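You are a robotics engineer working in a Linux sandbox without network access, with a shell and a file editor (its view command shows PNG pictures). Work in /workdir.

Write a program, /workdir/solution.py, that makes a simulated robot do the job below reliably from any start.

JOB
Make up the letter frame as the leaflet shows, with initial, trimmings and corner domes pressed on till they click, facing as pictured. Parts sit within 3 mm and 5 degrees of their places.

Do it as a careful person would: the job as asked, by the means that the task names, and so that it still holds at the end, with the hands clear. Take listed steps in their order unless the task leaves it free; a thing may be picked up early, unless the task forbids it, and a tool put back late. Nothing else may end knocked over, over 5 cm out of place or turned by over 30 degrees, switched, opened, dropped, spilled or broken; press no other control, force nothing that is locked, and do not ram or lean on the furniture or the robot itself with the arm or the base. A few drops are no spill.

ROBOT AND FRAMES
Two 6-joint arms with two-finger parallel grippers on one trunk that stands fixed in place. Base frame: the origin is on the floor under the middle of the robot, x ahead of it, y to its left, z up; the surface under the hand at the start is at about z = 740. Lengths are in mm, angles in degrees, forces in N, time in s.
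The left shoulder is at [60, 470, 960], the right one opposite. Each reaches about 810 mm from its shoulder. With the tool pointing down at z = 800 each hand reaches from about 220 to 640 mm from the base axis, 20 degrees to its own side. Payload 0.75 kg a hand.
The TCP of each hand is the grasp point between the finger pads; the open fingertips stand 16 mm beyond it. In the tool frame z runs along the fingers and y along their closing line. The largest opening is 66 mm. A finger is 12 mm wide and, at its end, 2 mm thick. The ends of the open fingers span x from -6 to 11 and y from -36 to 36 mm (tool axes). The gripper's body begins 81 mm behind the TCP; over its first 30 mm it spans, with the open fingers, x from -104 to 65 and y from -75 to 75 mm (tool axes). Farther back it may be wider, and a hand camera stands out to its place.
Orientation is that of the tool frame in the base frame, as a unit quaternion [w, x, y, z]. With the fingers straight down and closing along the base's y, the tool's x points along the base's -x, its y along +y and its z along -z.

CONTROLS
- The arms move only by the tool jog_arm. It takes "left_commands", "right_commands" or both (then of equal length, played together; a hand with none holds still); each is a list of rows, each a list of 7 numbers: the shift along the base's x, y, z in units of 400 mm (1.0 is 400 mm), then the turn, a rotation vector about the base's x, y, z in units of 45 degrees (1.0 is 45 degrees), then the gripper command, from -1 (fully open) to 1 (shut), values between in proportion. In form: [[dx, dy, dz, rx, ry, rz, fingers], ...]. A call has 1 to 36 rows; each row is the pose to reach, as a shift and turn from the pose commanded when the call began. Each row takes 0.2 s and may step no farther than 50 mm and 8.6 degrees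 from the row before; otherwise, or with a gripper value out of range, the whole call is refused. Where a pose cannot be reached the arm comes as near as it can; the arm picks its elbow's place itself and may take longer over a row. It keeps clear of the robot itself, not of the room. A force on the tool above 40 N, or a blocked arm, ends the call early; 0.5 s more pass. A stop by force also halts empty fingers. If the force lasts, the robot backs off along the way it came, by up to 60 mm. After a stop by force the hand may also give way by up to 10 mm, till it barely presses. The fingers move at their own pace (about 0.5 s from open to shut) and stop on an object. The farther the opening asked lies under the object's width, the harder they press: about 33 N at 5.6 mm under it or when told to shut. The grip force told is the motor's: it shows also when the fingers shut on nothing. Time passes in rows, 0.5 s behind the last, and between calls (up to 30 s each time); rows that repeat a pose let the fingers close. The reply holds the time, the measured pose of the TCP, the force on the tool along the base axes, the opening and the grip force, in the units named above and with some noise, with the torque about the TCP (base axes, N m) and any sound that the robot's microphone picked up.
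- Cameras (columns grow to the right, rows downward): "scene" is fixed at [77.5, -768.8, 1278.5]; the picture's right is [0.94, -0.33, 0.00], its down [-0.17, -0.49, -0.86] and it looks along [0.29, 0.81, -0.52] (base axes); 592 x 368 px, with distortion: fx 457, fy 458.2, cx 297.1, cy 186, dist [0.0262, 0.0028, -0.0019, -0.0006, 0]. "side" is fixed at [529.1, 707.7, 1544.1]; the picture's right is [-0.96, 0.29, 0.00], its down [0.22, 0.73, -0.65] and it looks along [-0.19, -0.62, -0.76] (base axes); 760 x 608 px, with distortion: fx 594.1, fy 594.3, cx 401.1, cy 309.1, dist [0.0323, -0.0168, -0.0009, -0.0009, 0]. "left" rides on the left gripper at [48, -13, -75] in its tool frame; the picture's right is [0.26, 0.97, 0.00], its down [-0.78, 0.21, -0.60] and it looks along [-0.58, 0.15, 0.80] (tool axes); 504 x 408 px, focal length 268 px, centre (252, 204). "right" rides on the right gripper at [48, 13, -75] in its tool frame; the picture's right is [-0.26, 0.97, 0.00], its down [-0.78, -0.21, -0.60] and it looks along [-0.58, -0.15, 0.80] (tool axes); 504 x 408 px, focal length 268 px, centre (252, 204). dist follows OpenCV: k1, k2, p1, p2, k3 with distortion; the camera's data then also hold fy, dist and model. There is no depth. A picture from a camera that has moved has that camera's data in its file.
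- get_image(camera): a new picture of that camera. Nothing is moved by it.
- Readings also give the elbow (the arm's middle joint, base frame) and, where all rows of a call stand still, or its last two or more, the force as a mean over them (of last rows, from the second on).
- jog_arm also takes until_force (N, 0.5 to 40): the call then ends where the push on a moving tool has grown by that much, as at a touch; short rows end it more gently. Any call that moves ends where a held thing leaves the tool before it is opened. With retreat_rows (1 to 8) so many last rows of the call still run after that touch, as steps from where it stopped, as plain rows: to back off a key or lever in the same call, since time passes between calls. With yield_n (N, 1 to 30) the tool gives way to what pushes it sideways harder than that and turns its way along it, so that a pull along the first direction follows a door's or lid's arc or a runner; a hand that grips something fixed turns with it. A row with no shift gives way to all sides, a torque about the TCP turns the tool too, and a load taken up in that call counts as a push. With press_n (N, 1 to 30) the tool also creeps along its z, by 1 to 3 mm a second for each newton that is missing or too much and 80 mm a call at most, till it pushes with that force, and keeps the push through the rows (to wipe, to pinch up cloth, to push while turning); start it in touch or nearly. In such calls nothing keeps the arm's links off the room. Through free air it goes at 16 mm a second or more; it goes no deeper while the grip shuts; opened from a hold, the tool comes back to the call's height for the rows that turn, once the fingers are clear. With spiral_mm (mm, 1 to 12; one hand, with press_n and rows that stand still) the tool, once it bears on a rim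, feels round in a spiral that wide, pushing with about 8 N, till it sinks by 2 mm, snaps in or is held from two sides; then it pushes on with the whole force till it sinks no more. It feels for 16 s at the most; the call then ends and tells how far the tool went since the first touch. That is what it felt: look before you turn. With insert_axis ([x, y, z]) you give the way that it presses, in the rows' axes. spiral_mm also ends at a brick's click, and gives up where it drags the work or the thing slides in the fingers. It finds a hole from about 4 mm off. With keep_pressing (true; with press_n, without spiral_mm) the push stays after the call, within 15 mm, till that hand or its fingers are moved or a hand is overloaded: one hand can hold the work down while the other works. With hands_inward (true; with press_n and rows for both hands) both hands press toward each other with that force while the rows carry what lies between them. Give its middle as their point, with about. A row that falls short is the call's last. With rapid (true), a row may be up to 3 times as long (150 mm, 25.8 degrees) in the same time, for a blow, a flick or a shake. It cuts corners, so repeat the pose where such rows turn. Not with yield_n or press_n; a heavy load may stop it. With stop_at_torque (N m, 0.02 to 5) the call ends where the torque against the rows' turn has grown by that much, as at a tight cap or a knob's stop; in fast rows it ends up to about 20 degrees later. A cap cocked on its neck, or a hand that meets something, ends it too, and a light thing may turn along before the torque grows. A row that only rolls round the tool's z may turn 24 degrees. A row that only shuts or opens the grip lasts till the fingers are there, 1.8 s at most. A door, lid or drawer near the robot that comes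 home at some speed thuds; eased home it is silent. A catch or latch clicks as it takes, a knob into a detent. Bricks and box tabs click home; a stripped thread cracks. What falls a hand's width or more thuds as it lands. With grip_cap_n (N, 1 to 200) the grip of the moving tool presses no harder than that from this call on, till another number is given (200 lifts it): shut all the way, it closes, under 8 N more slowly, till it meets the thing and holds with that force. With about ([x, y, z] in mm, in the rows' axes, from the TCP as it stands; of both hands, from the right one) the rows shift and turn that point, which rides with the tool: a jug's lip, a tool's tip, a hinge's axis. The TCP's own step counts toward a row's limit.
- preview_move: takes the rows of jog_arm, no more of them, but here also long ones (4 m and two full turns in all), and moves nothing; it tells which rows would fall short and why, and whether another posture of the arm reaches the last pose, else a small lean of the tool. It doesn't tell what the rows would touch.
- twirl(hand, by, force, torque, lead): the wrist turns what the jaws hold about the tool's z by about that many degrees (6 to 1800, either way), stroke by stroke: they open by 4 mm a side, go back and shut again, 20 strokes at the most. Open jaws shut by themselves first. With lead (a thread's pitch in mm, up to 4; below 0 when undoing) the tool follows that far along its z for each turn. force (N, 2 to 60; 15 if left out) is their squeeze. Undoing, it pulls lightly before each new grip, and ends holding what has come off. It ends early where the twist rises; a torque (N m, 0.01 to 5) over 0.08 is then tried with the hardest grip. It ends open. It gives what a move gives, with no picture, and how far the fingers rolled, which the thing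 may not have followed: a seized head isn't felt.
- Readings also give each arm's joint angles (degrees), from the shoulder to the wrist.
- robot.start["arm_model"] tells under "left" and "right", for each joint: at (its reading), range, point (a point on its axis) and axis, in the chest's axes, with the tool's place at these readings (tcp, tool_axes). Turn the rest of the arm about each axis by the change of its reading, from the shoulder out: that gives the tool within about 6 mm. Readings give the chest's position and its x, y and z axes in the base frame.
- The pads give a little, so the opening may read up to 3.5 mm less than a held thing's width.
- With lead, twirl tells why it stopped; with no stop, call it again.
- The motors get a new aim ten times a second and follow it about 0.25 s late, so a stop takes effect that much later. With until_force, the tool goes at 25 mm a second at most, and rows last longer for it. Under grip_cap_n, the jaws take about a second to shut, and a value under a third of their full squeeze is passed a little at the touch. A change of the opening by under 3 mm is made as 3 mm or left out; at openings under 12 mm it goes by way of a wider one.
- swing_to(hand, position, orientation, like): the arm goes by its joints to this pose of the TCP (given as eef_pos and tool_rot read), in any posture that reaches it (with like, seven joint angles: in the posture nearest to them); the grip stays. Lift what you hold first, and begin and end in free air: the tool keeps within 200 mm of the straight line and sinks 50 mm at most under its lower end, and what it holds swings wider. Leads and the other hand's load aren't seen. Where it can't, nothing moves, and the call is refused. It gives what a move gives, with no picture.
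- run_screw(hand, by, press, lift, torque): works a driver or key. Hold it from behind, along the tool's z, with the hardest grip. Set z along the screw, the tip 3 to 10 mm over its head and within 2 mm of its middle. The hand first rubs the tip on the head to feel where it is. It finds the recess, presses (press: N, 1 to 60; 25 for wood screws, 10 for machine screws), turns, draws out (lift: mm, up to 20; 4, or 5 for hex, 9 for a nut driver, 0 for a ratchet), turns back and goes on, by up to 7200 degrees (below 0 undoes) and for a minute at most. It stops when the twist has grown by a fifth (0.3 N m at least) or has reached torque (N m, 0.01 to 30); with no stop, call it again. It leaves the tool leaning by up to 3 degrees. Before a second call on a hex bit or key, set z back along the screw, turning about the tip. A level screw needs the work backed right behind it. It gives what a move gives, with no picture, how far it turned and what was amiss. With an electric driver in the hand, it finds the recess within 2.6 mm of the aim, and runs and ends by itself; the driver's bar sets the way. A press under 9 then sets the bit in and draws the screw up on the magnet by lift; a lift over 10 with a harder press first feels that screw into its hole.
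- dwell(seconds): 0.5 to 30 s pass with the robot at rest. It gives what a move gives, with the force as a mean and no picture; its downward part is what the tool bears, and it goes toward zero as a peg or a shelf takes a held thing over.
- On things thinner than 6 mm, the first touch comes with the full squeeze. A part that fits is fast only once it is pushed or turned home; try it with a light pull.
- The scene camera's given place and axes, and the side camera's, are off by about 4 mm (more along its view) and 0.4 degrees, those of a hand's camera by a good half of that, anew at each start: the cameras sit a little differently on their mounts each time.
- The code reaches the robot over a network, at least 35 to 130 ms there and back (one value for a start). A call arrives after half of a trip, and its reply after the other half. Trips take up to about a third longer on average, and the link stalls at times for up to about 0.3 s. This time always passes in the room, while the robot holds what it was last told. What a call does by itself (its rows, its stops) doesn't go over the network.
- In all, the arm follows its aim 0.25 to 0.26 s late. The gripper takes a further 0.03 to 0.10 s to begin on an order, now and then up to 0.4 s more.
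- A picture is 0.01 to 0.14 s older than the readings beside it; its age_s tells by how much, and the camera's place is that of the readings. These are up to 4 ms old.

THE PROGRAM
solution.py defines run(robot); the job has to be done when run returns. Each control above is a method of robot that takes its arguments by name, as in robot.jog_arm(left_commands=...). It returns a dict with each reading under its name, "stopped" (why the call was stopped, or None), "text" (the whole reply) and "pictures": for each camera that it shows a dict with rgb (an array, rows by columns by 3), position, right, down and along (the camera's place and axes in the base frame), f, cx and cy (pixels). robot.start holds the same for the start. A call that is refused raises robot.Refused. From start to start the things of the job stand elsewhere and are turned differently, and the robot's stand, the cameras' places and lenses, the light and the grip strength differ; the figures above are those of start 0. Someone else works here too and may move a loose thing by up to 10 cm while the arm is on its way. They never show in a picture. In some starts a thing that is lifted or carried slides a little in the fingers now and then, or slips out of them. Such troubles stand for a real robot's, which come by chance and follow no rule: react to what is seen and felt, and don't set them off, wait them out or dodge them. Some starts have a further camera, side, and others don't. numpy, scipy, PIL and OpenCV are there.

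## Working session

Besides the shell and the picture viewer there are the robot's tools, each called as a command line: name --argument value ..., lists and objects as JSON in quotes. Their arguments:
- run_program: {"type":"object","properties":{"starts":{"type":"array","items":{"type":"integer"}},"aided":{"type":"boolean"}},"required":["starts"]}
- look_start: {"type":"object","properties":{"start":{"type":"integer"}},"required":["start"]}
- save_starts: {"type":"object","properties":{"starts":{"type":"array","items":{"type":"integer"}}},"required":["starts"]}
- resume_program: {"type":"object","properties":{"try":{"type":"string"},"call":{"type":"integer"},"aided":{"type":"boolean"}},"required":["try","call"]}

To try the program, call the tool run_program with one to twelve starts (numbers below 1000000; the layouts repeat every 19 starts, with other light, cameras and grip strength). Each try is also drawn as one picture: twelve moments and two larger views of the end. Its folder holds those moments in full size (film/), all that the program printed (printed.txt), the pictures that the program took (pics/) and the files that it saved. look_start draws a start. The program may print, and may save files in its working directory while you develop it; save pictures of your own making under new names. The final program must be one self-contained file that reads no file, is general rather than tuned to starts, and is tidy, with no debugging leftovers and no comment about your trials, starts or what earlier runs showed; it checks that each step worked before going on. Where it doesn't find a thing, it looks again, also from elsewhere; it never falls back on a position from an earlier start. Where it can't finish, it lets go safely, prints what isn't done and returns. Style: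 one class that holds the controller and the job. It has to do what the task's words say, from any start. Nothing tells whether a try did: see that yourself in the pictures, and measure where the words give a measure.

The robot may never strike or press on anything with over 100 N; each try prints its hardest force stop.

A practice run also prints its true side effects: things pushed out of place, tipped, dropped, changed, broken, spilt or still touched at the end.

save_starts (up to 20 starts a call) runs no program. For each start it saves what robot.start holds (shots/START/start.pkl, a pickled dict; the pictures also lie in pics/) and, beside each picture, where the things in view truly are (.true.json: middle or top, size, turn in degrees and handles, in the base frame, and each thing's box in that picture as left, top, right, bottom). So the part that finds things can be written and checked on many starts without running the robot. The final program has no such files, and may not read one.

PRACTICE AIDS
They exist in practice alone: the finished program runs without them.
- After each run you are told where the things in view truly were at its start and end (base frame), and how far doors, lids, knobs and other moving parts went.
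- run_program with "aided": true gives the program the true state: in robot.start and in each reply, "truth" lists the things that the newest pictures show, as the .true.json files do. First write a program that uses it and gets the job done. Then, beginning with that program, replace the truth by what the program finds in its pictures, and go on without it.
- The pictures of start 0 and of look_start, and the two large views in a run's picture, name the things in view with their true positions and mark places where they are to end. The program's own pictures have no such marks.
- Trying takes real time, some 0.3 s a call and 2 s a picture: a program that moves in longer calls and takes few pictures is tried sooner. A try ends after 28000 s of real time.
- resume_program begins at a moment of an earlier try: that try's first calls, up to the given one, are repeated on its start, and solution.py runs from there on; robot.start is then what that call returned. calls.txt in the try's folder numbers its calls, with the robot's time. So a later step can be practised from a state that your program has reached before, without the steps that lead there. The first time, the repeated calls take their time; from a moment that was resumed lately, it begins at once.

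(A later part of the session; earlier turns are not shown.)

```bash
cd /workdir && cat src/c_vision.py
```

```text
# ---------------------------------------------------------------- pictures

def make_view(picture, pose=None, mount=None, opening=None):
    """A picture with its camera; for a hand camera, also where the fingers hide the scene."""
    if pose is None:
        pose = shift(*picture['position'])
        pose[:3, :3] = np.array([picture[axis] for axis in ('right', 'down', 'along')]).T
    light = cv2.GaussianBlur(np.float32(picture['rgb'] / 255) ** 2.2, (0, 0), .6)
    view = Record(light=light, image=255 * light ** (1 / 2.2), pose=pose, focal=picture['f'],
                  centre=np.array([picture['cx'], picture['cy']]) - .5,
                  clear=np.zeros(light.shape[:2], np.uint8))
    view.clear[2:-2, 2:-2] = 1
    if mount is not None:
        mounted = Record(**{**vars(view), 'pose': mount})
        for side in (1, -1):
            points = finger_points(opening, side)
            for piece in (points[:-12], points[-18:]):
                hull = cv2.convexHull(np.int32(project(mounted, piece).round()))
                cv2.fillConvexPoly(view.clear, hull, 0)
                cv2.polylines(view.clear, [hull], True, 0, 5)
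    return view


def project(view, points):
    local = (points - view.pose[..., None, :3, 3]) @ view.pose[..., :3, :3]
    return local[..., :2] / np.maximum(local[..., 2:], 2) * view.focal + view.centre


def on_plane(view, pixels, height):
    rays = np.c_[(pixels - view.centre) / view.focal, np.ones(len(pixels))] @ view.pose[:3, :3].T
    return view.pose[:3, 3] + rays * (height - view.pose[2, 3]) / np.minimum(rays[:, 2:], -1e-3)


def sample(image, pixels):
    pixels = np.float32(pixels)
    values = cv2.remap(image, pixels[None] if pixels.ndim == 2 else pixels, None, cv2.INTER_LINEAR)
    return values[0] if pixels.ndim == 2 else values


def overhead(view, corner, cells, pitch):
    """The picture laid on a level plane, rows along x and columns along y, and what shows of it."""
    grid = np.moveaxis(np.mgrid[:cells[0], :cells[1], :1][..., 0], 0, -1) * pitch + corner
    pixels = project(view, grid)
    return sample(view.image, pixels), sample(view.clear, pixels) > 0


def greenness(image):
    """Hardly changed by shade, or by warm or cool light."""
    return np.log(image + 4) @ [-1, 2, -1]


def board_in(view):
    """Pose of the green patch that is most like the board in size, and how far off that size is."""
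    corner, pitch = np.array([200, -450, BOARD_TOP]), 3.
    image, shown = overhead(view, corner, (200, 300), pitch)
    green = cv2.morphologyEx(np.uint8((greenness(image) > .4) & shown), cv2.MORPH_OPEN, np.ones((3, 3)))
    best = (np.inf, None)
    for outline in cv2.findContours(green, cv2.RETR_EXTERNAL, cv2.CHAIN_APPROX_NONE)[0]:
        middle, size, angle = cv2.minAreaRect(outline[:, 0, ::-1].astype(np.float32))
        misfit = abs(np.sort(size)[::-1] * pitch / BOARD_SIZE - 1).sum()
        misfit += abs(cv2.contourArea(outline) * pitch ** 2 / np.prod(BOARD_SIZE) - 1)
        if misfit < best[0]:
            x, y = corner[:2] + np.array(middle) * pitch
            best = (misfit, flat(x, y, BOARD_TOP, wrapped(angle, 90) - 90))
    return best


def peg_spots(view):
    """Middles of the small wooden spots that lie wholly on green."""
    red = np.log((view.image[..., 0] + 4) / (view.image[..., 1] + 4))
    around = (cv2.medianBlur(np.uint8(np.clip(128 + 200 * red, 0, 255)), 31) - 128.) / 200
    green = greenness(view.image) > .35
    count, labels, boxes, _ = cv2.connectedComponentsWithStats(np.uint8(red - around > .17))
    spots = []
    for label, (x, y, width, height, area) in enumerate(boxes):
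        box = np.s_[y - 3:y + height + 3, x - 3:x + width + 3]
        if not (10 < area < 500 and area > .4 * width * height and min(x, y) >= 3
                and view.clear[box].all()):
            continue
        spot = np.uint8(labels[box] == label)
        near, inner, outer = (cv2.dilate(spot, np.ones((size, size))) for size in (3, 5, 7))
        ring = outer > inner
        low, high = np.median(red[box][ring]), np.percentile(red[box][spot > 0], 70)
        if green[box][ring].mean() > .95 and red[box][ring].max() < low + .6 * (high - low):
            weight = np.clip(((red[box] - low) / (high - low) - .2) / .6, 0, 1) * near
            spots.append((np.mgrid[box] * weight).sum((1, 2))[::-1] / weight.sum())
    return np.array(spots).reshape(-1, 2)


def match_pegs(view, board, doubt):
    """Pairs the spots with the pegs by their pattern; gives peg numbers and pixels."""
    pixels = peg_spots(view)
    seen = on_plane(view, pixels, board[2, 3] + 4)[:, :2] @ [1, 1j]
    known = moved(board, PEGS)[:, :2] @ [1, 1j]
    pairs = np.argwhere(abs(seen[:, None] - known) < doubt)
    best, numbers, good = 0, np.zeros(len(seen), int), np.zeros(len(seen), bool)
    for (i, a), (j, b) in product(pairs, pairs):
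        scale = (known[a] - known[b]) / (seen[i] - seen[j]) if i < j else 0
        if abs(scale - 1) < .3:
            gaps = abs((known[a] + scale * (seen - seen[i]))[:, None] - known)
            score = np.maximum(0, 1 - gaps.min(1) / 8).sum()
            if score > best:
                best, numbers, good = score, gaps.argmin(1), gaps.min(1) < 8
    return numbers[good], pixels[good]



def outlines(view, shape, pose):
    """Closed loops of model points that together bound a shape's silhouette."""
    hulls = [cv2.convexHull(np.float32(project(view, moved(pose, solid))), returnPoints=False)[:, 0]
             for solid in shape.solids]
    return [solid[hull] for solid, hull in zip(shape.solids, hulls)] + shape.sheets


def silhouette(view, shape, pose):
    mask = np.zeros_like(view.clear)
    for loop in outlines(view, shape, pose):
        cv2.fillPoly(mask, [np.int32(16 * project(view, moved(pose, loop)))], 1, shift=4)
    return mask


def contour(view, shape, pose):
    """Model points where the picture should have an edge, and the edges' normals there."""
    if shape.edges is not None:
        shown = sample(view.clear, project(view, moved(pose, shape.edges[:, :3]))) > 0
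        return np.hsplit(shape.edges[shown], [3])
    mask, bounds, result = silhouette(view, shape, pose), outlines(view, shape, pose), []
    for number, loop in enumerate(bounds + shape.marks + outlines(view, shape_of(shape.tops), pose)):
        loop = np.vstack([loop, loop[0]])
        way = np.r_[0, np.cumsum(norm(np.diff(loop, axis=0), axis=1))]
        stations = np.linspace(0, way[-1], int(way[-1]) + 2)
        points = np.stack([np.interp(stations, way, column) for column in loop.T], -1)
        tangents = np.diff(project(view, moved(pose, points)), axis=0)
        normals = tangents[:, ::-1] * [1, -1] / (norm(tangents, axis=1, keepdims=True) + 1e-9)
        points = np.stack([np.interp(stations[1:] - stations[1] / 2, way, column) for column in loop.T], -1)
        pixels = project(view, moved(pose, points))
        inner = sample(mask, pixels + 1.8 * normals) & sample(mask, pixels - 1.8 * normals)
        shown = (sample(view.clear, pixels) > 0) & ((inner == 0) | (number >= len(bounds)))
        result.append(np.c_[points, normals][shown])
    return np.hsplit(np.vstack(result), [3])


def colour_change(ratios):
    """Size of a relative change, in which hue counts for more than shade."""
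    shade = ratios.mean(-1)
    return np.hypot(shade, 3 * norm(ratios - shade[..., None], axis=-1))


def edges_across(view, pixels, normals, reach):
    """Places and weights of the changes of colour along the normals through some pixels."""
    offsets = np.arange(-reach - 1, reach + 1.1, .5)
    line = pixels[:, None] + normals[:, None] * offsets[:, None]
    beside = .8 * normals[:, None, ::-1] * [1, -1]
    profile = sample(view.light, line + beside) + sample(view.light, line - beside)
    change = profile[:, 2:] - profile[:, :-2]
    strength = colour_change(change / (profile.mean(1, keepdims=True) + .01))
    contrast = colour_change(change / (profile[:, 2:] + profile[:, :-2] + .02))
    before, here, after = strength[:, :-2], strength[:, 1:-1], strength[:, 2:]
    peak = (here >= before) & (here > after) & (sample(view.clear, line)[:, 2:-2] > 0)
    places = offsets[2:-2] + peak * .25 * (after - before) / (2 * here - before - after + 1e-9)
    return places, peak * (contrast ** 2 / (contrast ** 2 + .1 ** 2))[:, 1:-1]


def traced(view, shape, pose):
    """The shape with the very edges that a picture shows on it, to follow it by in later pictures."""
    shades = np.log(view.image + 10)
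    slopes = np.stack([cv2.Sobel(shades, -1, 1, 0), cv2.Sobel(shades, -1, 0, 1)], -1)
    slopes = np.take_along_axis(slopes, norm(slopes, axis=-1).argmax(-1)[..., None, None], 2)[:, :, 0]
    edges = cv2.Canny(*np.int16(100 * np.moveaxis(slopes, -1, 0)), 20, 35, L2gradient=True)
    rows, columns = np.nonzero(edges * view.clear * cv2.dilate(silhouette(view, shape, pose), np.ones((5, 5))))
    normals = slopes[rows, columns] / norm(slopes[rows, columns], axis=1, keepdims=True)
    pixels = np.c_[columns, rows]
    places, weights = edges_across(view, pixels, normals, 2)
    weights = weights * (abs(places) < 1)
    pixels = pixels + normals * ((places * weights).sum(1) / (weights.sum(1) + 1e-6))[:, None]
    camera = inverse(pose) @ view.pose
    rays = np.c_[(pixels - view.centre) / view.focal, np.ones(len(pixels))] @ camera[:3, :3].T
    depths = []
    for piece in shape.solids + shape.sheets:
        planes = ConvexHull(np.vstack([piece, piece - [0, 0, .5]])).equations
        rates = rays @ planes[:, :3].T
        crossings = -(planes @ camera[:, 3]) / (rates + 1e-9)
        entry, leaving = np.where(rates < 0, crossings, 0).max(1), np.where(rates > 0, crossings, 1e4).min(1)
        depths.append(np.minimum(entry, (entry + leaving) / 2) + 1e4 * np.maximum(np.ceil(entry - leaving), 0))
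    points = camera[:3, 3] + rays * (np.min(depths, 0) % 1e4)[:, None]
    return Record(**{**vars(shape), 'edges': np.c_[points, normals][weights.sum(1) > .5]})


def fit_outline(views, shape, pose, spread, frame=None, blurs=(4, 3, 2, 1.3, .9, .7)):
    """Moves a shape onto the edges in some pictures; gives its pose and the share of its outline found.

    The spread tells how far it may shift and turn along the axes of a frame, or along its own.
    """
    frame = pose if frame is None else frame
    relative, step, spread = inverse(frame) @ pose, np.zeros(6), np.array(spread, float)
    for blur in blurs:
        poses, found = np.array([frame @ screw(step + probe) @ relative for probe in .1 * np.eye(7, 6, -1)]), []
        for view in views:
            points, normals = contour(view, shape, poses[0])
            if len(points) < 12:
                return pose, 0.
            pixels = project(view, moved(poses, points))
            found.append((((pixels[1:] - pixels[0]) * normals).sum(-1).T / .1 * spread,
                          *edges_across(view, pixels[0], normals, np.ceil(2.5 * blur))))
        rates, places, weights = map(np.vstack, zip(*found))
        change = np.zeros(6)
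        for _ in range(3):
            likely = weights * np.exp(-.5 * ((places - (rates @ change)[:, None]) / blur) ** 2)
            trust = 3 / (1 + len(rates) / 100) / (likely.sum(1) + .15)
            change = np.linalg.solve(rates.T * (trust * likely.sum(1)) @ rates + np.eye(6),
                                     rates.T @ (trust * (likely * places).sum(1)) - step / spread)
        step = step + change * spread
    return frame @ screw(step) @ relative, likely.max(1).mean()


def fingertips_in(views, mount):
    """Pixels of both open fingertips, from pictures in which only the dark fingers stay the same."""
    still = np.percentile([view.light[..., 1] for view in views], 80, 0)
    mounted, pixels = Record(**{**vars(views[0]), 'pose': mount}), []
    for side, tip in zip((1, -1), OPEN_TIPS):
        blade = shape_of([finger_points(FULL_OPENING, side)[:-12]])
        guess = project(mounted, tip[None])[0]
        mounted.clear = cv2.circle(np.zeros_like(mounted.clear), np.int32(guess), 30, 1, -1)
        bright = np.median(still[mounted.clear > silhouette(mounted, blade, np.eye(4))])
        mounted.light = np.float32(np.clip(still / bright, .3, .75))[..., None].repeat(3, -1)
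        pose, score = fit_outline([mounted], blade, np.eye(4), [9, 9, .01, .01, .01, .01], shift(*tip),
                                  (6, 4, 3, 2, 2, 1.3, .9, .7))
        pixels.append(project(mounted, moved(pose, tip[None]))[0] if score > .5 else guess)
    return np.array(pixels)


def tints_of(image, green):
    """Red and blue against green, and brightness, each set against the board's colour."""
    return (np.log(image + 4) - np.log(green + 4)) @ np.array([[1, 0, 0], [-1, -1, 1], [0, 1, 0]])


def balanced(tints, shown):
    """Takes out a picture's own exposure and cast, going by the board, table and tray in it."""
    gaps = (tints[shown][::7, None] - BACKGROUNDS).reshape(-1, 3)
    gaps = gaps[norm(gaps * [1, 1, .12], axis=1) < .07]
    return tints - np.median(gaps, 0) if len(gaps) > 50 else tints


def likeness(tints, kind):
    return np.exp(-.5 * (((tints - kind.tint) / kind.leeway) ** 2).sum(-1))


def mosaic(views, corner, cells, pitch):
    """Tints of the table from above, each cell from the view that shows it best."""
    best, tints = np.zeros(cells), np.full((*cells, 3), 9.)
    grid = np.moveaxis(np.mgrid[:cells[0], :cells[1]], 0, -1) * pitch + corner
    for view in views:
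        image, shown = overhead(view, np.r_[corner, BOARD_TOP + 6], cells, pitch)
        height = view.pose[2, 3] - BOARD_TOP
        quality = shown * height / (height ** 2 + ((grid - view.pose[:2, 3]) ** 2).sum(-1))
        tints[quality > best] = balanced(tints_of(image, view.green), shown)[quality > best]
        best = np.maximum(best, quality)
    return Record(tints=tints, corner=corner, pitch=pitch, grid=grid, free=np.ones(cells, np.float32))


def paint(chart, corner, pitch, shape, pose, value=None):
    """Draws a shape from above on a chart of the table, with a value or else with its height."""
    pieces = [moved(pose, piece) for piece in shape.solids + shape.sheets]
    for number in np.argsort([piece[:, 2].max() for piece in pieces]):
        cells = np.int32(16 * (pieces[number][:, 1::-1] - corner[::-1]) / pitch)
        outline = cv2.convexHull(cells) if number < len(shape.solids) else cells
        cv2.fillPoly(chart, [outline], pieces[number][:, 2].max() if value is None else value, shift=4)


def best_match(chart, kind, prior=1.):
    """Where a patch of a kind's colour and outline stands out most: its score, x, y and yaw."""
    like = np.float32(np.minimum(1.4 * likeness(chart.tints, kind), 1)) * chart.free
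    half, best = int((kind.size / 2 + 12) / chart.pitch), (-1, 0, 0, 0)
    all_round = kind.grips and kind.grips[0][2] is ALL_ROUND
    for yaw in [0] if all_round else np.arange(0, kind.period, min(20, 600 / kind.size)):
        inside = np.zeros((2 * half + 1,) * 2, np.uint8)
        paint(inside, np.full(2, -half * chart.pitch), chart.pitch, kind.shape, turn(2, yaw), 1)
        distance = cv2.distanceTransform(1 - inside, cv2.DIST_L2, 3) * chart.pitch
        ring = (distance > 3) & (distance < 10)
        scores = cv2.filter2D(like, -1, inside / inside.sum() - ring / ring.sum(), borderType=cv2.BORDER_CONSTANT)
        scores = scores * prior
        cell = np.unravel_index(scores.argmax(), scores.shape)
        best = max(best, (scores[cell], *(chart.corner + chart.pitch * np.array(cell)), yaw))
    return best


def strike_out(chart, shape, pose):
    taken = np.zeros_like(chart.free)
    paint(taken, chart.corner, chart.pitch, shape, pose, 1)
    chart.free *= 1 - cv2.dilate(taken, np.ones((5, 5)))


def read_letter(view, kind, pose):
    """Shifts and turns a bead's pose so that it lies under its letter; also gives a score up to 1."""
    rows, columns = np.mgrid[-44:45, -44:45] / 4
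    face = np.stack([columns, -rows, np.full_like(rows, BEAD_TOP)], -1)
    shades = np.log(sample(view.image, project(view, moved(pose, face))).sum(-1) + 10)
    ink = cv2.morphologyEx(shades, cv2.MORPH_BLACKHAT, cv2.getStructuringElement(cv2.MORPH_ELLIPSE, (13, 13)))
    best = (-1, 0, 0, 0)
    for yaw in range(360):
        warp = cv2.getRotationMatrix2D((10, 11), yaw, 2) + [[0, 0, 16], [0, 0, 15]]
        template = cv2.warpAffine(LETTERS[kind.letter], warp, (53, 53))
        _, match, _, (column, row) = cv2.minMaxLoc(cv2.matchTemplate(ink, template, cv2.TM_CCOEFF_NORMED))
        best = max(best, (match, (column - 18) / 4, (18 - row) / 4, yaw))
    match, u, v, yaw = best
    return pose @ flat(u, v, 0, yaw), 3 * match - 2


def best_fit(views, shape, starts, *arguments):
    return max((fit_outline(views, shape, start, *arguments) for start in starts), key=lambda fit: fit[1])


def locate(view, kind, pose, leeway):
    """Sharpens where a level part lies, by its letter or its outline; also gives a score up to 1."""
    if kind.letter:
        return read_letter(view, kind, pose)
    starts = shift([0, 1.5, -1.5, 0, 0], [0, 0, 0, 1.5, -1.5]) @ pose
    return best_fit([view], kind.shape, starts, [leeway, leeway, .01, .01, .01, 4 if kind.period else .01])


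def follow(view, shape, pose, spread, frame):
    """Finds a traced shape again after it may have slid or turned; also gives a score up to 1."""
    moves = [step * axis for axis in np.diag(spread) if axis.max() > 1 for step in (-3, -2, -1, 1, 2, 3)]
    starts = [frame @ screw(move) @ inverse(frame) @ pose for move in [np.zeros(6)] + moves]
    return best_fit([view], shape, starts, spread, frame, (2, 1.3, .9, .7))


def measure(view, kind, pose):
    """Fits a level part whose place is known roughly and whose facing may be unknown."""
    yaws = range(0, 360, 18 if kind.size < 150 and kind.period and not kind.letter else 360)
    levels = (0, RISER_TOP - TABLE_TOP) if kind.name == 'card' else [0]
    starts = [pose @ flat(0, 0, z, yaw) for z in levels for yaw in yaws]
    fits = [(*fit_outline([view], kind.shape, start, [5, 5, 1, .3, .3, 12]), start[2, 3]) for start in starts]
    pose, score, level = max(fits, key=lambda fit: fit[1])
    if kind.letter:
        pose, score = read_letter(view, kind, pose)
    return flat(*pose[:2, 3], level, yaw_of(pose)), score
```

```bash
cd /workdir && cat src/d_motion.py src/dev.py src/e12.py src/e14.py src/z_run.py
```

```text
class FrameMaker:
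    """Drives both arms, keeps track of the parts and does the job."""

    TRIES = 10    # picks for one step

    def __init__(self, robot):
        self.robot = robot
        self.now = robot.start
        self.errors = {hand: np.zeros(30) for hand in HANDS}
        self.aim = {hand: self.readings(hand) for hand in HANDS}
        self.drag = {hand: np.zeros(6) for hand in HANDS}
        self.opening = {hand: FULL_OPENING for hand in HANDS}
        self.green = {hand: None for hand in HANDS}
        self.open_view = {}
        self.active = None
        self.board = flat(500, 0, BOARD_TOP, -90)
        self.tray = self.riser = None
        self.right_limit = -np.inf
        self.sightings = []
        self.fingertips = {}
        self.parts = []
        self.held = None
        self.clicks = 0

    # ------------------------------------------------------------ moving the arms

    def readings(self, hand):
        """The joint angles, sharpened with the reading of the tool's pose."""
        joints = np.array(self.now[f'{hand}_joint angles'])[[0, 1, 3, 4, 5, 6]] * JOINT_SIGNS[hand]
        read = shift(*self.now[f'{hand}_eef_pos'])
        read[:3, :3] = Rotation.from_quat(np.roll(self.now[f'{hand}_tool_rot'], -1)).as_matrix()
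        pose, rates = forward(hand, joints), jacobian(hand, joints)
        rows = np.vstack([np.radians(rates[:3]) / .07, rates[3:] / .08, np.eye(6) / .05])
        gaps = np.r_[(read - pose)[:3, 3] / .07, rotation_between(pose, read) / .08, np.zeros(6)]
        return joints + np.linalg.lstsq(rows, gaps, rcond=None)[0]

    def tool(self, hand, joints=None):
        """Where the tool truly is now, or would be at these readings."""
        joints = self.readings(hand) if joints is None else joints
        return forward(hand, joints + joint_error(hand, joints, self.errors[hand]))

    def joints_for(self, hand, pose):
        """The readings at which the tool truly has this pose."""
        joints, errors = backward(hand, pose), self.errors[hand]
        return joints - joint_error(hand, joints - joint_error(hand, joints, errors), errors)

    def note(self, reply):
        self.now = reply
        heard = ' '.join(line for line in reply['text'].splitlines() if line.startswith('heard'))
        self.clicks += 'snap' in heard or 'click' in heard

    def swing(self, hand, joints):
        """Sets the command outright; rows can only move it from where it stands."""
        pose = forward(hand, joints)
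        quaternion = np.roll(Rotation.from_matrix(pose[:3, :3]).as_quat(), 1)
        like = np.insert(joints * JOINT_SIGNS[hand], 2, 0)
        self.note(self.robot.swing_to(hand=hand, position=pose[:3, 3].tolist(),
                                      orientation=quaternion.tolist(), like=like.tolist()))
        self.aim[hand] = np.array(joints, float)

    def play(self, hand, path, opening=None, **options):
        """Commands the joints along a path; raises if the robot stops on the way."""
        if opening is not None:
            self.opening[hand] = float(np.clip(opening, 0, FULL_OPENING))
        steps, last = [], self.aim[hand]
        for joints in path:
            before, after = forward(hand, last), forward(hand, joints)
            count = int(max(norm((after - before)[:3, 3]) / 40, norm(rotation_between(before, after)) / 7,
                            abs(joints - last).max() / 7)) + 1
            steps.extend(np.linspace(last, joints, count + 1)[1:])
            last = joints
        for first in range(0, len(steps), 36):
            chunk = np.array(steps[first:first + 36])
            origin, poses = forward(hand, self.aim[hand]), forward(hand, chunk)
            rows = np.c_[(poses - origin)[:, :3, 3] / 400, rotation_between(origin, poses) / 45,
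                         np.full(len(chunk), 1 - 2 * self.opening[hand] / FULL_OPENING)]
            self.note(self.robot.jog_arm(**{f'{hand}_commands': rows.tolist()}, **options))
            self.aim[hand] = chunk[-1]
            if self.now['stopped']:
                self.aim[hand] = self.readings(hand)
                raise InterruptedError(f"the {hand} arm was stopped: {self.now['stopped']}")

    def set_fingers(self, hand, opening, **options):
        self.play(hand, [self.aim[hand]] * 6, opening, **options)

    def floor_for_travel(self, points):
        """Least height for a travelling hand: over the table, the robot's stand and the next kit."""
        stand = np.clip(2 * (215 - points[..., 0]), 0, 65)
        neighbour = np.clip(2 * (self.right_limit + 25 - points[..., 1]), 0, 50)
        return self.board[2, 3] + CARRY_HEIGHT + np.maximum(stand, neighbour)

    def past_leaflet(self, points):
        """How far points lie beyond a plane in front of the leaflet, which leans back."""
        return points[..., 0] - self.board[0, 3] - 115 - .47 * (points[..., 2] - self.board[2, 3] + 8)

    def travel(self, hand, pose, opening=None):
        """Goes by the joints to a pose in free air, lifted and drawn back wherever it must be."""
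        if self.active not in (None, hand):
            self.park(self.active)
        self.active = hand
        start, end = self.readings(hand), self.joints_for(hand, pose)
        path = np.linspace(start, end, int(abs(end - start).max() / 3.5) + 2)
        points = hand_points(hand, FULL_OPENING)
        if self.held and self.held.hand == hand:
            points = np.vstack([points, moved(self.held.pose, self.held.part.kind.corners)])
        for _ in range(3):
            world = moved(self.tool(hand, path), points)
            detour = np.c_[-np.maximum(self.past_leaflet(world).max(1), 0), np.zeros(len(path)),
                           np.maximum((self.floor_for_travel(world) - world[..., 2]).max(1), 0)]
            path[:, :3] = arm_joints(hand, joint_frames(hand, path)[4][:, :3, 3] + detour)
        path = np.vstack([path, end, end])
        self.play(hand, path + play_of_joints(hand, path)[0], opening)
        middle, width = play_of_joints(hand, end)
        if (abs(self.readings(hand) - end) > width + 1).any():
            self.swing(hand, end + middle)

    def glide(self, hand, pose, step=15, opening=None):
        """Goes straight to a pose nearby, leading each joint by its friction."""
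        start, joints = self.tool(hand), self.readings(hand)
        offset, rotation = (pose - start)[:3, 3], rotation_between(start, pose)
        count = int(max(norm(offset) / step, norm(rotation) / 5)) + 1
        path = []
        for share in np.arange(1, count + 1) / count:
            between = screw(np.r_[0, 0, 0, rotation * share]) @ start
            between[:3, 3] = start[:3, 3] + offset * share
            target = self.joints_for(hand, between)
            self.drag[hand] = np.clip((target - joints) * count / .1, -1, 1)
            middle, width = play_of_joints(hand, target)
            lead = middle + self.drag[hand] * width
            path += [target + lead] if path else [joints + lead, target + lead]
            joints = target
        self.play(hand, path + path[-1:], opening)

    def rise(self, hand, height, step=8):
        self.glide(hand, shift(z=height) @ self.tool(hand), step)

    def nudge(self, hand, step):
        """Turns joints by a small step, first taking up the friction of those that reverse."""
        drag, width = np.sign(step), play_of_joints(hand, self.aim[hand])[1]
        self.play(hand, [self.aim[hand] + step + (drag - self.drag[hand]) * width] * 2)
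        self.drag[hand] = drag

    def settle(self, hand, point, goal, tolerance, headroom=0):
        """Brings a tool point to a goal or, with headroom, on to the shoulder's arc above it."""
        for _ in range(12):
            rates = np.radians(jacobian(hand, self.readings(hand), point)[:3, :3])
            level = rates - np.outer(rates[:, 1], rates[2] / rates[2, 1])
            gap = goal - spot_of(self.tool(hand), point)
            aside = norm(gap - rates[:, 1] * gap[2] / rates[2, 1])
            if aside < tolerance and (headroom or abs(gap[2]) < .7):
                break
            step = np.clip(np.linalg.solve(rates, gap), -2, 2)
            step[norm(level * step, axis=0) < .6 * tolerance] = 0
            climb = gap[2] - rates[2, 2] * step[2]
            if headroom:
                climb = climb + headroom + 1.5 if -climb < headroom else 0
            step[1] = climb / rates[2, 1] if abs(climb) > .5 else 0
            self.nudge(hand, np.r_[.85 * step, 0, 0, 0])
        return aside

    def lower_onto(self, hand, pose, point):
        """Brings the tool down to a pose with one of its points exactly in place; the shoulder goes last."""
        goal = spot_of(pose, point)
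        outward = (goal - SHOULDER[hand])[:2]
        self.glide(hand, shift(z=9) @ pose, 8)
        self.glide(hand, shift(*1.5 * outward / norm(outward), 5) @ pose, 4)
        self.settle(hand, point, goal, .4, headroom=2)
        rate = np.radians(jacobian(hand, self.readings(hand), point)[2, 1])
        self.nudge(hand, np.array([0, (goal - spot_of(self.tool(hand), point))[2] / rate, 0, 0, 0, 0]))

    def bear_down(self, hand, point, forces, floor):
        """Pushes a tool point straight down with each force in turn, following what gives way.

        A force is given with the height that the point must have come under before it is used.
        Ends at a click or at the floor, eases off, and gives the height that was reached.
        """
        rest, clicks, top = self.aim[hand], self.clicks, spot_of(self.tool(hand), point)[2]
        rates = jacobian(hand, self.readings(hand), point)
        down = np.degrees(np.linalg.solve(rates, [0, 0, -1, 0, 0, 0]))
        lead = (np.clip(down / .02, -1, 1) - self.drag[hand]) * play_of_joints(hand, rest)[1]

        def command(force):
            sunk = max(top - height, 0)
            return rest + down * sunk + lead * min(sunk / 3, 1) - force * rates[2] / STIFFNESS

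        height = top
        for force, entry in forces:
            moving = height < entry
            while moving and self.clicks == clicks and height > floor and self.now[f'{hand}_ft_force'][2] < 35:
                self.play(hand, [command(force)] * 2)
                before, height = height, spot_of(self.tool(hand), point)[2]
                moving = before - height > .6
        self.play(hand, [command(0), command(-4)])
        return height

    def park(self, hand):
        self.travel(hand, shift(290, 400 * SIDE[hand], 900) @ pointing(-10 * SIDE[hand], 0))
        self.active = None

    def look(self, hand):
        """A picture from the hand's camera, taken once the arm has come to rest."""
        for _ in range(8):
            before = self.readings(hand)
            self.note(self.robot.dwell(seconds=.5))
            if abs(self.readings(hand) - before).max() < .15:
                break
        picture = self.robot.get_image(camera=hand)['pictures'][hand]
        mount = camera_mount(hand, self.errors[hand])
        view = make_view(picture, self.tool(hand) @ mount, mount, self.now[f'{hand}_gripper_width'])
        view.green = self.green[hand]
        return view

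    # ------------------------------------------------------------ calibration

    def find_board(self):
        """Finds the board roughly, with a fixed camera or else from above with a hand."""
        found = []
        for camera in self.robot.start['pictures']:
            if camera not in HANDS:
                found.append(board_in(make_view(self.robot.get_image(camera=camera)['pictures'][camera])))
        for hand, x in product(HANDS, (440, 360, 500)):
            if found and min(misfit for misfit, _ in found) < .3:
                break
            self.travel(hand, shift(x, 100 * SIDE[hand], 950) @ pointing(-45 * SIDE[hand], 0))
            found.append(board_in(self.look(hand)))
            self.park(hand)
        misfit, board = min(found, key=lambda pair: pair[0])
        if misfit > 1:
            raise RuntimeError('the board was not found')
        self.board = board

    def calibration_poses(self, hand, view):
        """Poses that show many pegs, each as unlike those before it as can be; the highest first."""
        x, y, z, heading, tilt = np.array(list(product(
            range(-150, 31, 45), range(-60, 151, 42), (55, 100), range(-180, 180, 20), (0, 20, 40)))).T
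        middle = self.board[:3, 3]
        poses = shift(middle[0] + x, middle[1] + y * SIDE[hand], middle[2] + z) @ pointing(heading, tilt)
        joints = backward(hand, poses)
        world = moved(poses, hand_points(hand, FULL_OPENING))
        free = (self.past_leaflet(world).max(1) < -20) & (world[..., 2] > self.floor_for_travel(world)).all(1)
        cameras = Record(**{**vars(view), 'pose': poses @ CAMERA_MOUNT[hand]})
        pegs = moved(self.board, PEGS)
        rays = cameras.pose[:, None, :3, 3] - pegs
        shown = sample(cv2.erode(view.clear, np.ones((15, 15))), project(cameras, pegs)) > 0
        shown = (shown & (rays[..., 2] > .42 * norm(rays, axis=-1))).sum(1)
        usable = free & (strain(joints) < 2) & (shown >= 7)
        poses, joints = poses[usable], joints[usable] * [2, 2, 1, .7, 1, .7]
        chosen = np.argmax((shown + z / 20 - tilt / 10)[usable])
        distance = np.full(len(poses), np.inf)
        while distance[chosen] > 0:
            yield poses[chosen]
            distance = np.minimum(distance, norm(joints - joints[chosen], axis=1))
            chosen = distance.argmax()

    def calibrate(self, hand):
        """Learns an arm's joint errors and its camera's mount from pictures of the pegs."""
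        self.open_view[hand], good, greens, views = self.look(hand), 0, [], []
        for tries, pose in enumerate(self.calibration_poses(hand, self.open_view[hand])):
            if good >= 12 or tries >= 26:
                break
            self.travel(hand, pose)
            view = self.look(hand)
            views.append(view)
            numbers, pixels = match_pegs(view, self.board, 60 if good < 3 else 25)
            if len(set(numbers)) >= (5 if good else 7):
                self.sightings.append(Record(hand=hand, joints=self.readings(hand), numbers=numbers,
                                             pixels=pixels, focal=view.focal, centre=view.centre))
                self.adjust_calibration()
                good = sum(seen.hand == hand for seen in self.sightings)
                felt = project(view, moved(self.board, np.vstack([circle(30, 0), circle(60, 0)])))
                greens.extend(sample(view.image, felt)[sample(view.clear, felt) > 0])
        if good < 6:
            raise RuntimeError(f'the {hand} camera does not make out the pegs')
        self.green[hand] = np.median(greens, 0)
        for _ in range(2):
            self.fingertips[hand] = Record(pixels=fingertips_in(views, camera_mount(hand, self.errors[hand])),
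                                           focal=view.focal, centre=view.centre)
            self.adjust_calibration()

    def adjust_calibration(self):
        """Fits both arms and the board to all sightings; drops one that doesn't agree."""
        x, y, z = self.board[:3, 3]
        start = np.r_[self.errors['left'], self.errors['right'], x, y, z, yaw_of(self.board)]

        def misses(values):
            pegs, result = moved(flat(*values[60:]), PEGS), {}
            for hand, errors in zip(HANDS, values[:60].reshape(2, 30)):
                own = [index for index, seen in enumerate(self.sightings) if seen.hand == hand]
                joints = np.reshape([self.sightings[index].joints for index in own], (-1, 6))
                for index, pose in zip(own, camera_pose(hand, joints, errors)):
                    seen = self.sightings[index]
                    result[index] = project(Record(pose=pose, **vars(seen)), pegs[seen.numbers]) - seen.pixels
            return [result[index].ravel() for index in sorted(result)]

        def residuals(values, softness):
            miss = np.concatenate(misses(values)) / .35
            errors = dict(zip(HANDS, values[:60].reshape(2, 30)))
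            tips = [project(Record(pose=camera_mount(hand, errors[hand]), **vars(seen)), OPEN_TIPS) - seen.pixels
                    for hand, seen in self.fingertips.items()]
            return np.r_[miss / (1 + softness * miss ** 2) ** .25, np.ravel(tips) / .25,
                         values[:60] / np.tile(ERROR_SPREAD, 2), (values[62] - BOARD_TOP) / .3]

        values = least_squares(residuals, start, args=(0,), max_nfev=6).x
        values = least_squares(residuals, values, args=(.25,), max_nfev=12).x
        misfits = [np.percentile(abs(miss), 70) for miss in misses(values)]
        if max(misfits) > 2.5:
            del self.sightings[int(np.argmax(misfits))]
            values = least_squares(residuals, start, args=(.25,)).x if self.sightings else start
        self.errors = dict(zip(HANDS, values[:60].reshape(2, 30)))
        self.board = flat(*values[60:])

    def prepare(self):
        for hand in HANDS:
            pose = shift(290, 400 * SIDE[hand], 940) @ pointing(-10 * SIDE[hand], 0)
            self.swing(hand, backward(hand, pose))
        self.find_board()
        for hand in HANDS:
            self.calibrate(hand)



# ---- development wrapper
import pickle, time, traceback
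np.set_printoptions(precision=2,suppress=True,linewidth=220)
class Tap:
    def __init__(s,robot): s.r=robot; s.start=robot.start; s.Refused=robot.Refused; s.n=0; s.last=None
    def __getattr__(s,k):
        def f(**kw):
            s.n+=1; r=getattr(s.r,k)(**kw); s.last=r
            if k!='get_image':
                for ln in r['text'].split('\n'):
                    if not ln.startswith(('left','right','chest','time_s','stops so','stopped in')): OUT.append(f'   >> {s.n} {ln[:200]}')
            return r
        return f
OUT=[]
def fmt(v):
    if isinstance(v,(float,np.floating)): return f'{v:.2f}'
    if isinstance(v,(tuple,list)): return '('+' '.join(map(fmt,v))+')'
    if isinstance(v,np.ndarray): return '['+' '.join(f'{x:.1f}' for x in v.ravel())+']'
    return str(v)
class Dev(FrameMaker):
    TRIES=5
    def __init__(s,robot): s.log=[]; s.tag=''; s.truth=None; s.pushes=None; super().__init__(Tap(robot))
    def trace(s,*v): OUT.append(f'{s.robot.n} '+' '.join(map(fmt,v)))
    def look(s,hand):
        import sys
        v=super().look(hand); r=s.robot.last; s.truth=r.get('truth'); v.n=s.robot.n; f=sys._getframe(1); tag=f.f_code.co_name
        if tag=='look_at': tag=f.f_back.f_code.co_name
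        s.log.append(dict(n=s.robot.n,tag=tag,name=s.tag,hand=hand,q=s.readings(hand),now={k:v for k,v in s.now.items() if k.startswith(hand)},err=s.errors[hand].copy(),board=s.board.copy(),w=s.now[hand+'_gripper_width'],truth=s.truth,green=s.green[hand],focal=v.focal,
                          held=s.held and (s.held.part.kind.name,s.held.pose.copy()),parts=[(p.kind.name,None if p.pose is None else p.pose.copy(),p.done) for p in s.parts],tray=s.tray,riser=s.riser))
        return v
    def play(s,hand,path,opening=None,**k):
        try: super().play(hand,path,opening,**k)
        finally:
            if s.pushes is not None: s.pushes.append((*(spot_of(s.tool(hand),s.pp)-s.p0),s.now[hand+'_ft_force'][2]))
    def bear_down(s,hand,point,forces,floor):
        s.pp=point; s.p0=spot_of(s.tool(hand),point); s.pushes=[]
        try: return super().bear_down(hand,point,forces,floor)
        finally: s.trace('   push',' '.join(f'{p[2]:.1f}/{p[3]:.0f}' for p in s.pushes),'side',np.array(s.pushes[-1][:2])); s.pushes=None
    def fit_part(s,name,place): s.tag=name; s.trace('=====',name,place[:2,3],'cpu',round(time.process_time())); s.fit2(name,place)
    def fit2(s,name,place):
        try: super().fit_part(name,place)
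        except RuntimeError as e:
            s.trace('FAILED',e); print('FAILED',e); s.fails=getattr(s,'fails',0)+1
            if s.fails>2: raise
    def share_out(s,chart,wanted):
        r=super().share_out(chart,wanted); s.trace('survey',r,[(p.kind.name[:7],None if p.pose is None else np.r_[p.pose[:2,3],yaw_of(p.pose)].round()) for p in wanted]); return r
    def prepare(s):
        super().prepare()
        for h in HANDS:
            M=[project(Record(pose=camera_pose(h,x.joints,s.errors[h]),**vars(x)),moved(s.board,PEGS)[x.numbers])-x.pixels for x in s.sightings if x.hand==h]
            s.trace(h,len(M),'rms',float(np.sqrt((np.vstack(M)**2).mean())),s.errors[h][:12],s.errors[h][24:])
        s.trace('board',s.board[:3,3],yaw_of(s.board))
    def save(s):
        open('trace.txt','w').write('\n'.join(OUT)+'\n')
        pickle.dump(dict(log=s.log,errors=s.errors,board=s.board,sight=s.sightings,start=s.robot.start.get('truth')),open('log.pkl','wb'))
def run(robot):
    b=Dev(robot)
    try: b.do_job()
    except Exception: traceback.print_exc()
    finally: b.save(); print('calls',b.robot.n,'pictures',len(b.log),'cpu',round(time.process_time()))
def drops(s):
    rng=np.random.default_rng(1)
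    s.parts = [Record(kind=KINDS[name], pose=None, done=False, regrips=0) for name, *_ in STEPS]
    s.survey()
    # turning a snapped rose
    name,*pl=STEPS[6]; s.fit_part(name,flat(*pl)); part=[p for p in s.parts if p.done][0]
    grips=s.grips_for(part); rel=s.relief(part); c={h:s.grip_costs(h,grips,part.pose,rel,14) for h in HANDS}; move=s.best_move(grips,c,c); h=move.hand
    tool=part.pose@move.grip; s.travel(h,shift(z=33)@tool,move.width+14); s.lower_onto(h,tool,PINCH); s.set_fingers(h,0,grip_cap_n=22); s.look(h)
    t0=s.tool(h); s.glide(h,part.pose@turn(2,12)@inverse(part.pose)@t0,2); s.trace('twisted',rotation_between(t0,s.tool(h)),s.now[h+'_moment']); s.let_go(h,move.width+8)
    pose,score=measure(s.look(h),part.kind,part.pose); s.trace('turned by',score,yaw_of(pose)-yaw_of(part.pose),[x for x in s.truth or [] if x['name']==name])
    for idx,tip in ((0,0),(2,0),(3,50),(5,0),(8,45),(10,0),(11,0),(16,0),(17,50),(7,0),(9,0),(4,0),(18,0),(1,0),(14,0)):
        name,*pl=STEPS[idx]; place=flat(*pl); s.tag=name; s.trace('=====',name)
        part=min([p for p in s.parts if p.kind.name==name and not p.done and not p.regrips],key=lambda p:norm((p.pose-s.board@place)[:2,3]))
        try:
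            if not s.inspect(part): continue
            grips=s.grips_for(part); rel=s.relief(part); c={h:s.grip_costs(h,grips,part.pose,rel,14) for h in HANDS}; move=s.best_move(grips,c,c); h=move.hand
            if not s.pick_up(part,move): continue
            tl=180-slope_of(move.grip); tgt=spot_of(s.board@place,(0,0,0)); nat=np.degrees(np.arctan2(*(tgt-SHOULDER[h])[1::-1]))
            far=shift(*tgt)@shift(z=50)@pointing(nat,tl+tip); away=(s.tool(h)-far)[:3,3]*[1,1,0]; away*=60/norm(away)
            s.travel(h,shift(*away)@far); s.check_hold(); s.held=None
            path=[s.joints_for(h,shift(*away*f)@far) for f in (.6,.2,-.2,-.6)]; path=[q+play_of_joints(h,q)[0] for q in path]
            if tip: s.play(h,path[:2]); s.play(h,[s.aim[h]]*3,move.width+16)
            else: s.play(h,path,move.width+16)
        except InterruptedError as e: s.trace('stop',e)
        part.regrips=1; s.held=None; s.play(h,[s.aim[h]]*3,66); s.rise(h,15)
        p=spot_of(s.tool(h),PINCH); V=[]; pts=moved(flat(*(tgt[:2]+away[:2]*.3),752,0),circle(part.kind.size/2,0))
        for k in range(3):
            V.append(s.look_at(pts,140+.6*part.kind.size,unlike=V))
            if k==0:
                T=[x for x in s.truth or [] if part.kind.name.split()[-1] in x['name']]; s.trace('truth',[(x['name'],x['centre'],x['tilt']) for x in T if x['centre'][1]>s.board[1,3]-150])
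        part.pose=flat(*tgt[:2],748,0)
def run(robot):
    b=Dev(robot)
    try:
        b.prepare()
        if abs(b.board[0,3]-440)<20 and b.board[1,3]<0: drops(b)
        else: b.prepare=lambda:0; b.do_job()
    except Exception: traceback.print_exc()
    finally: b.save(); print('calls',b.robot.n,'pictures',len(b.log),'cpu',round(time.process_time()))


def run(robot):
    FrameMaker(robot).do_job()
```

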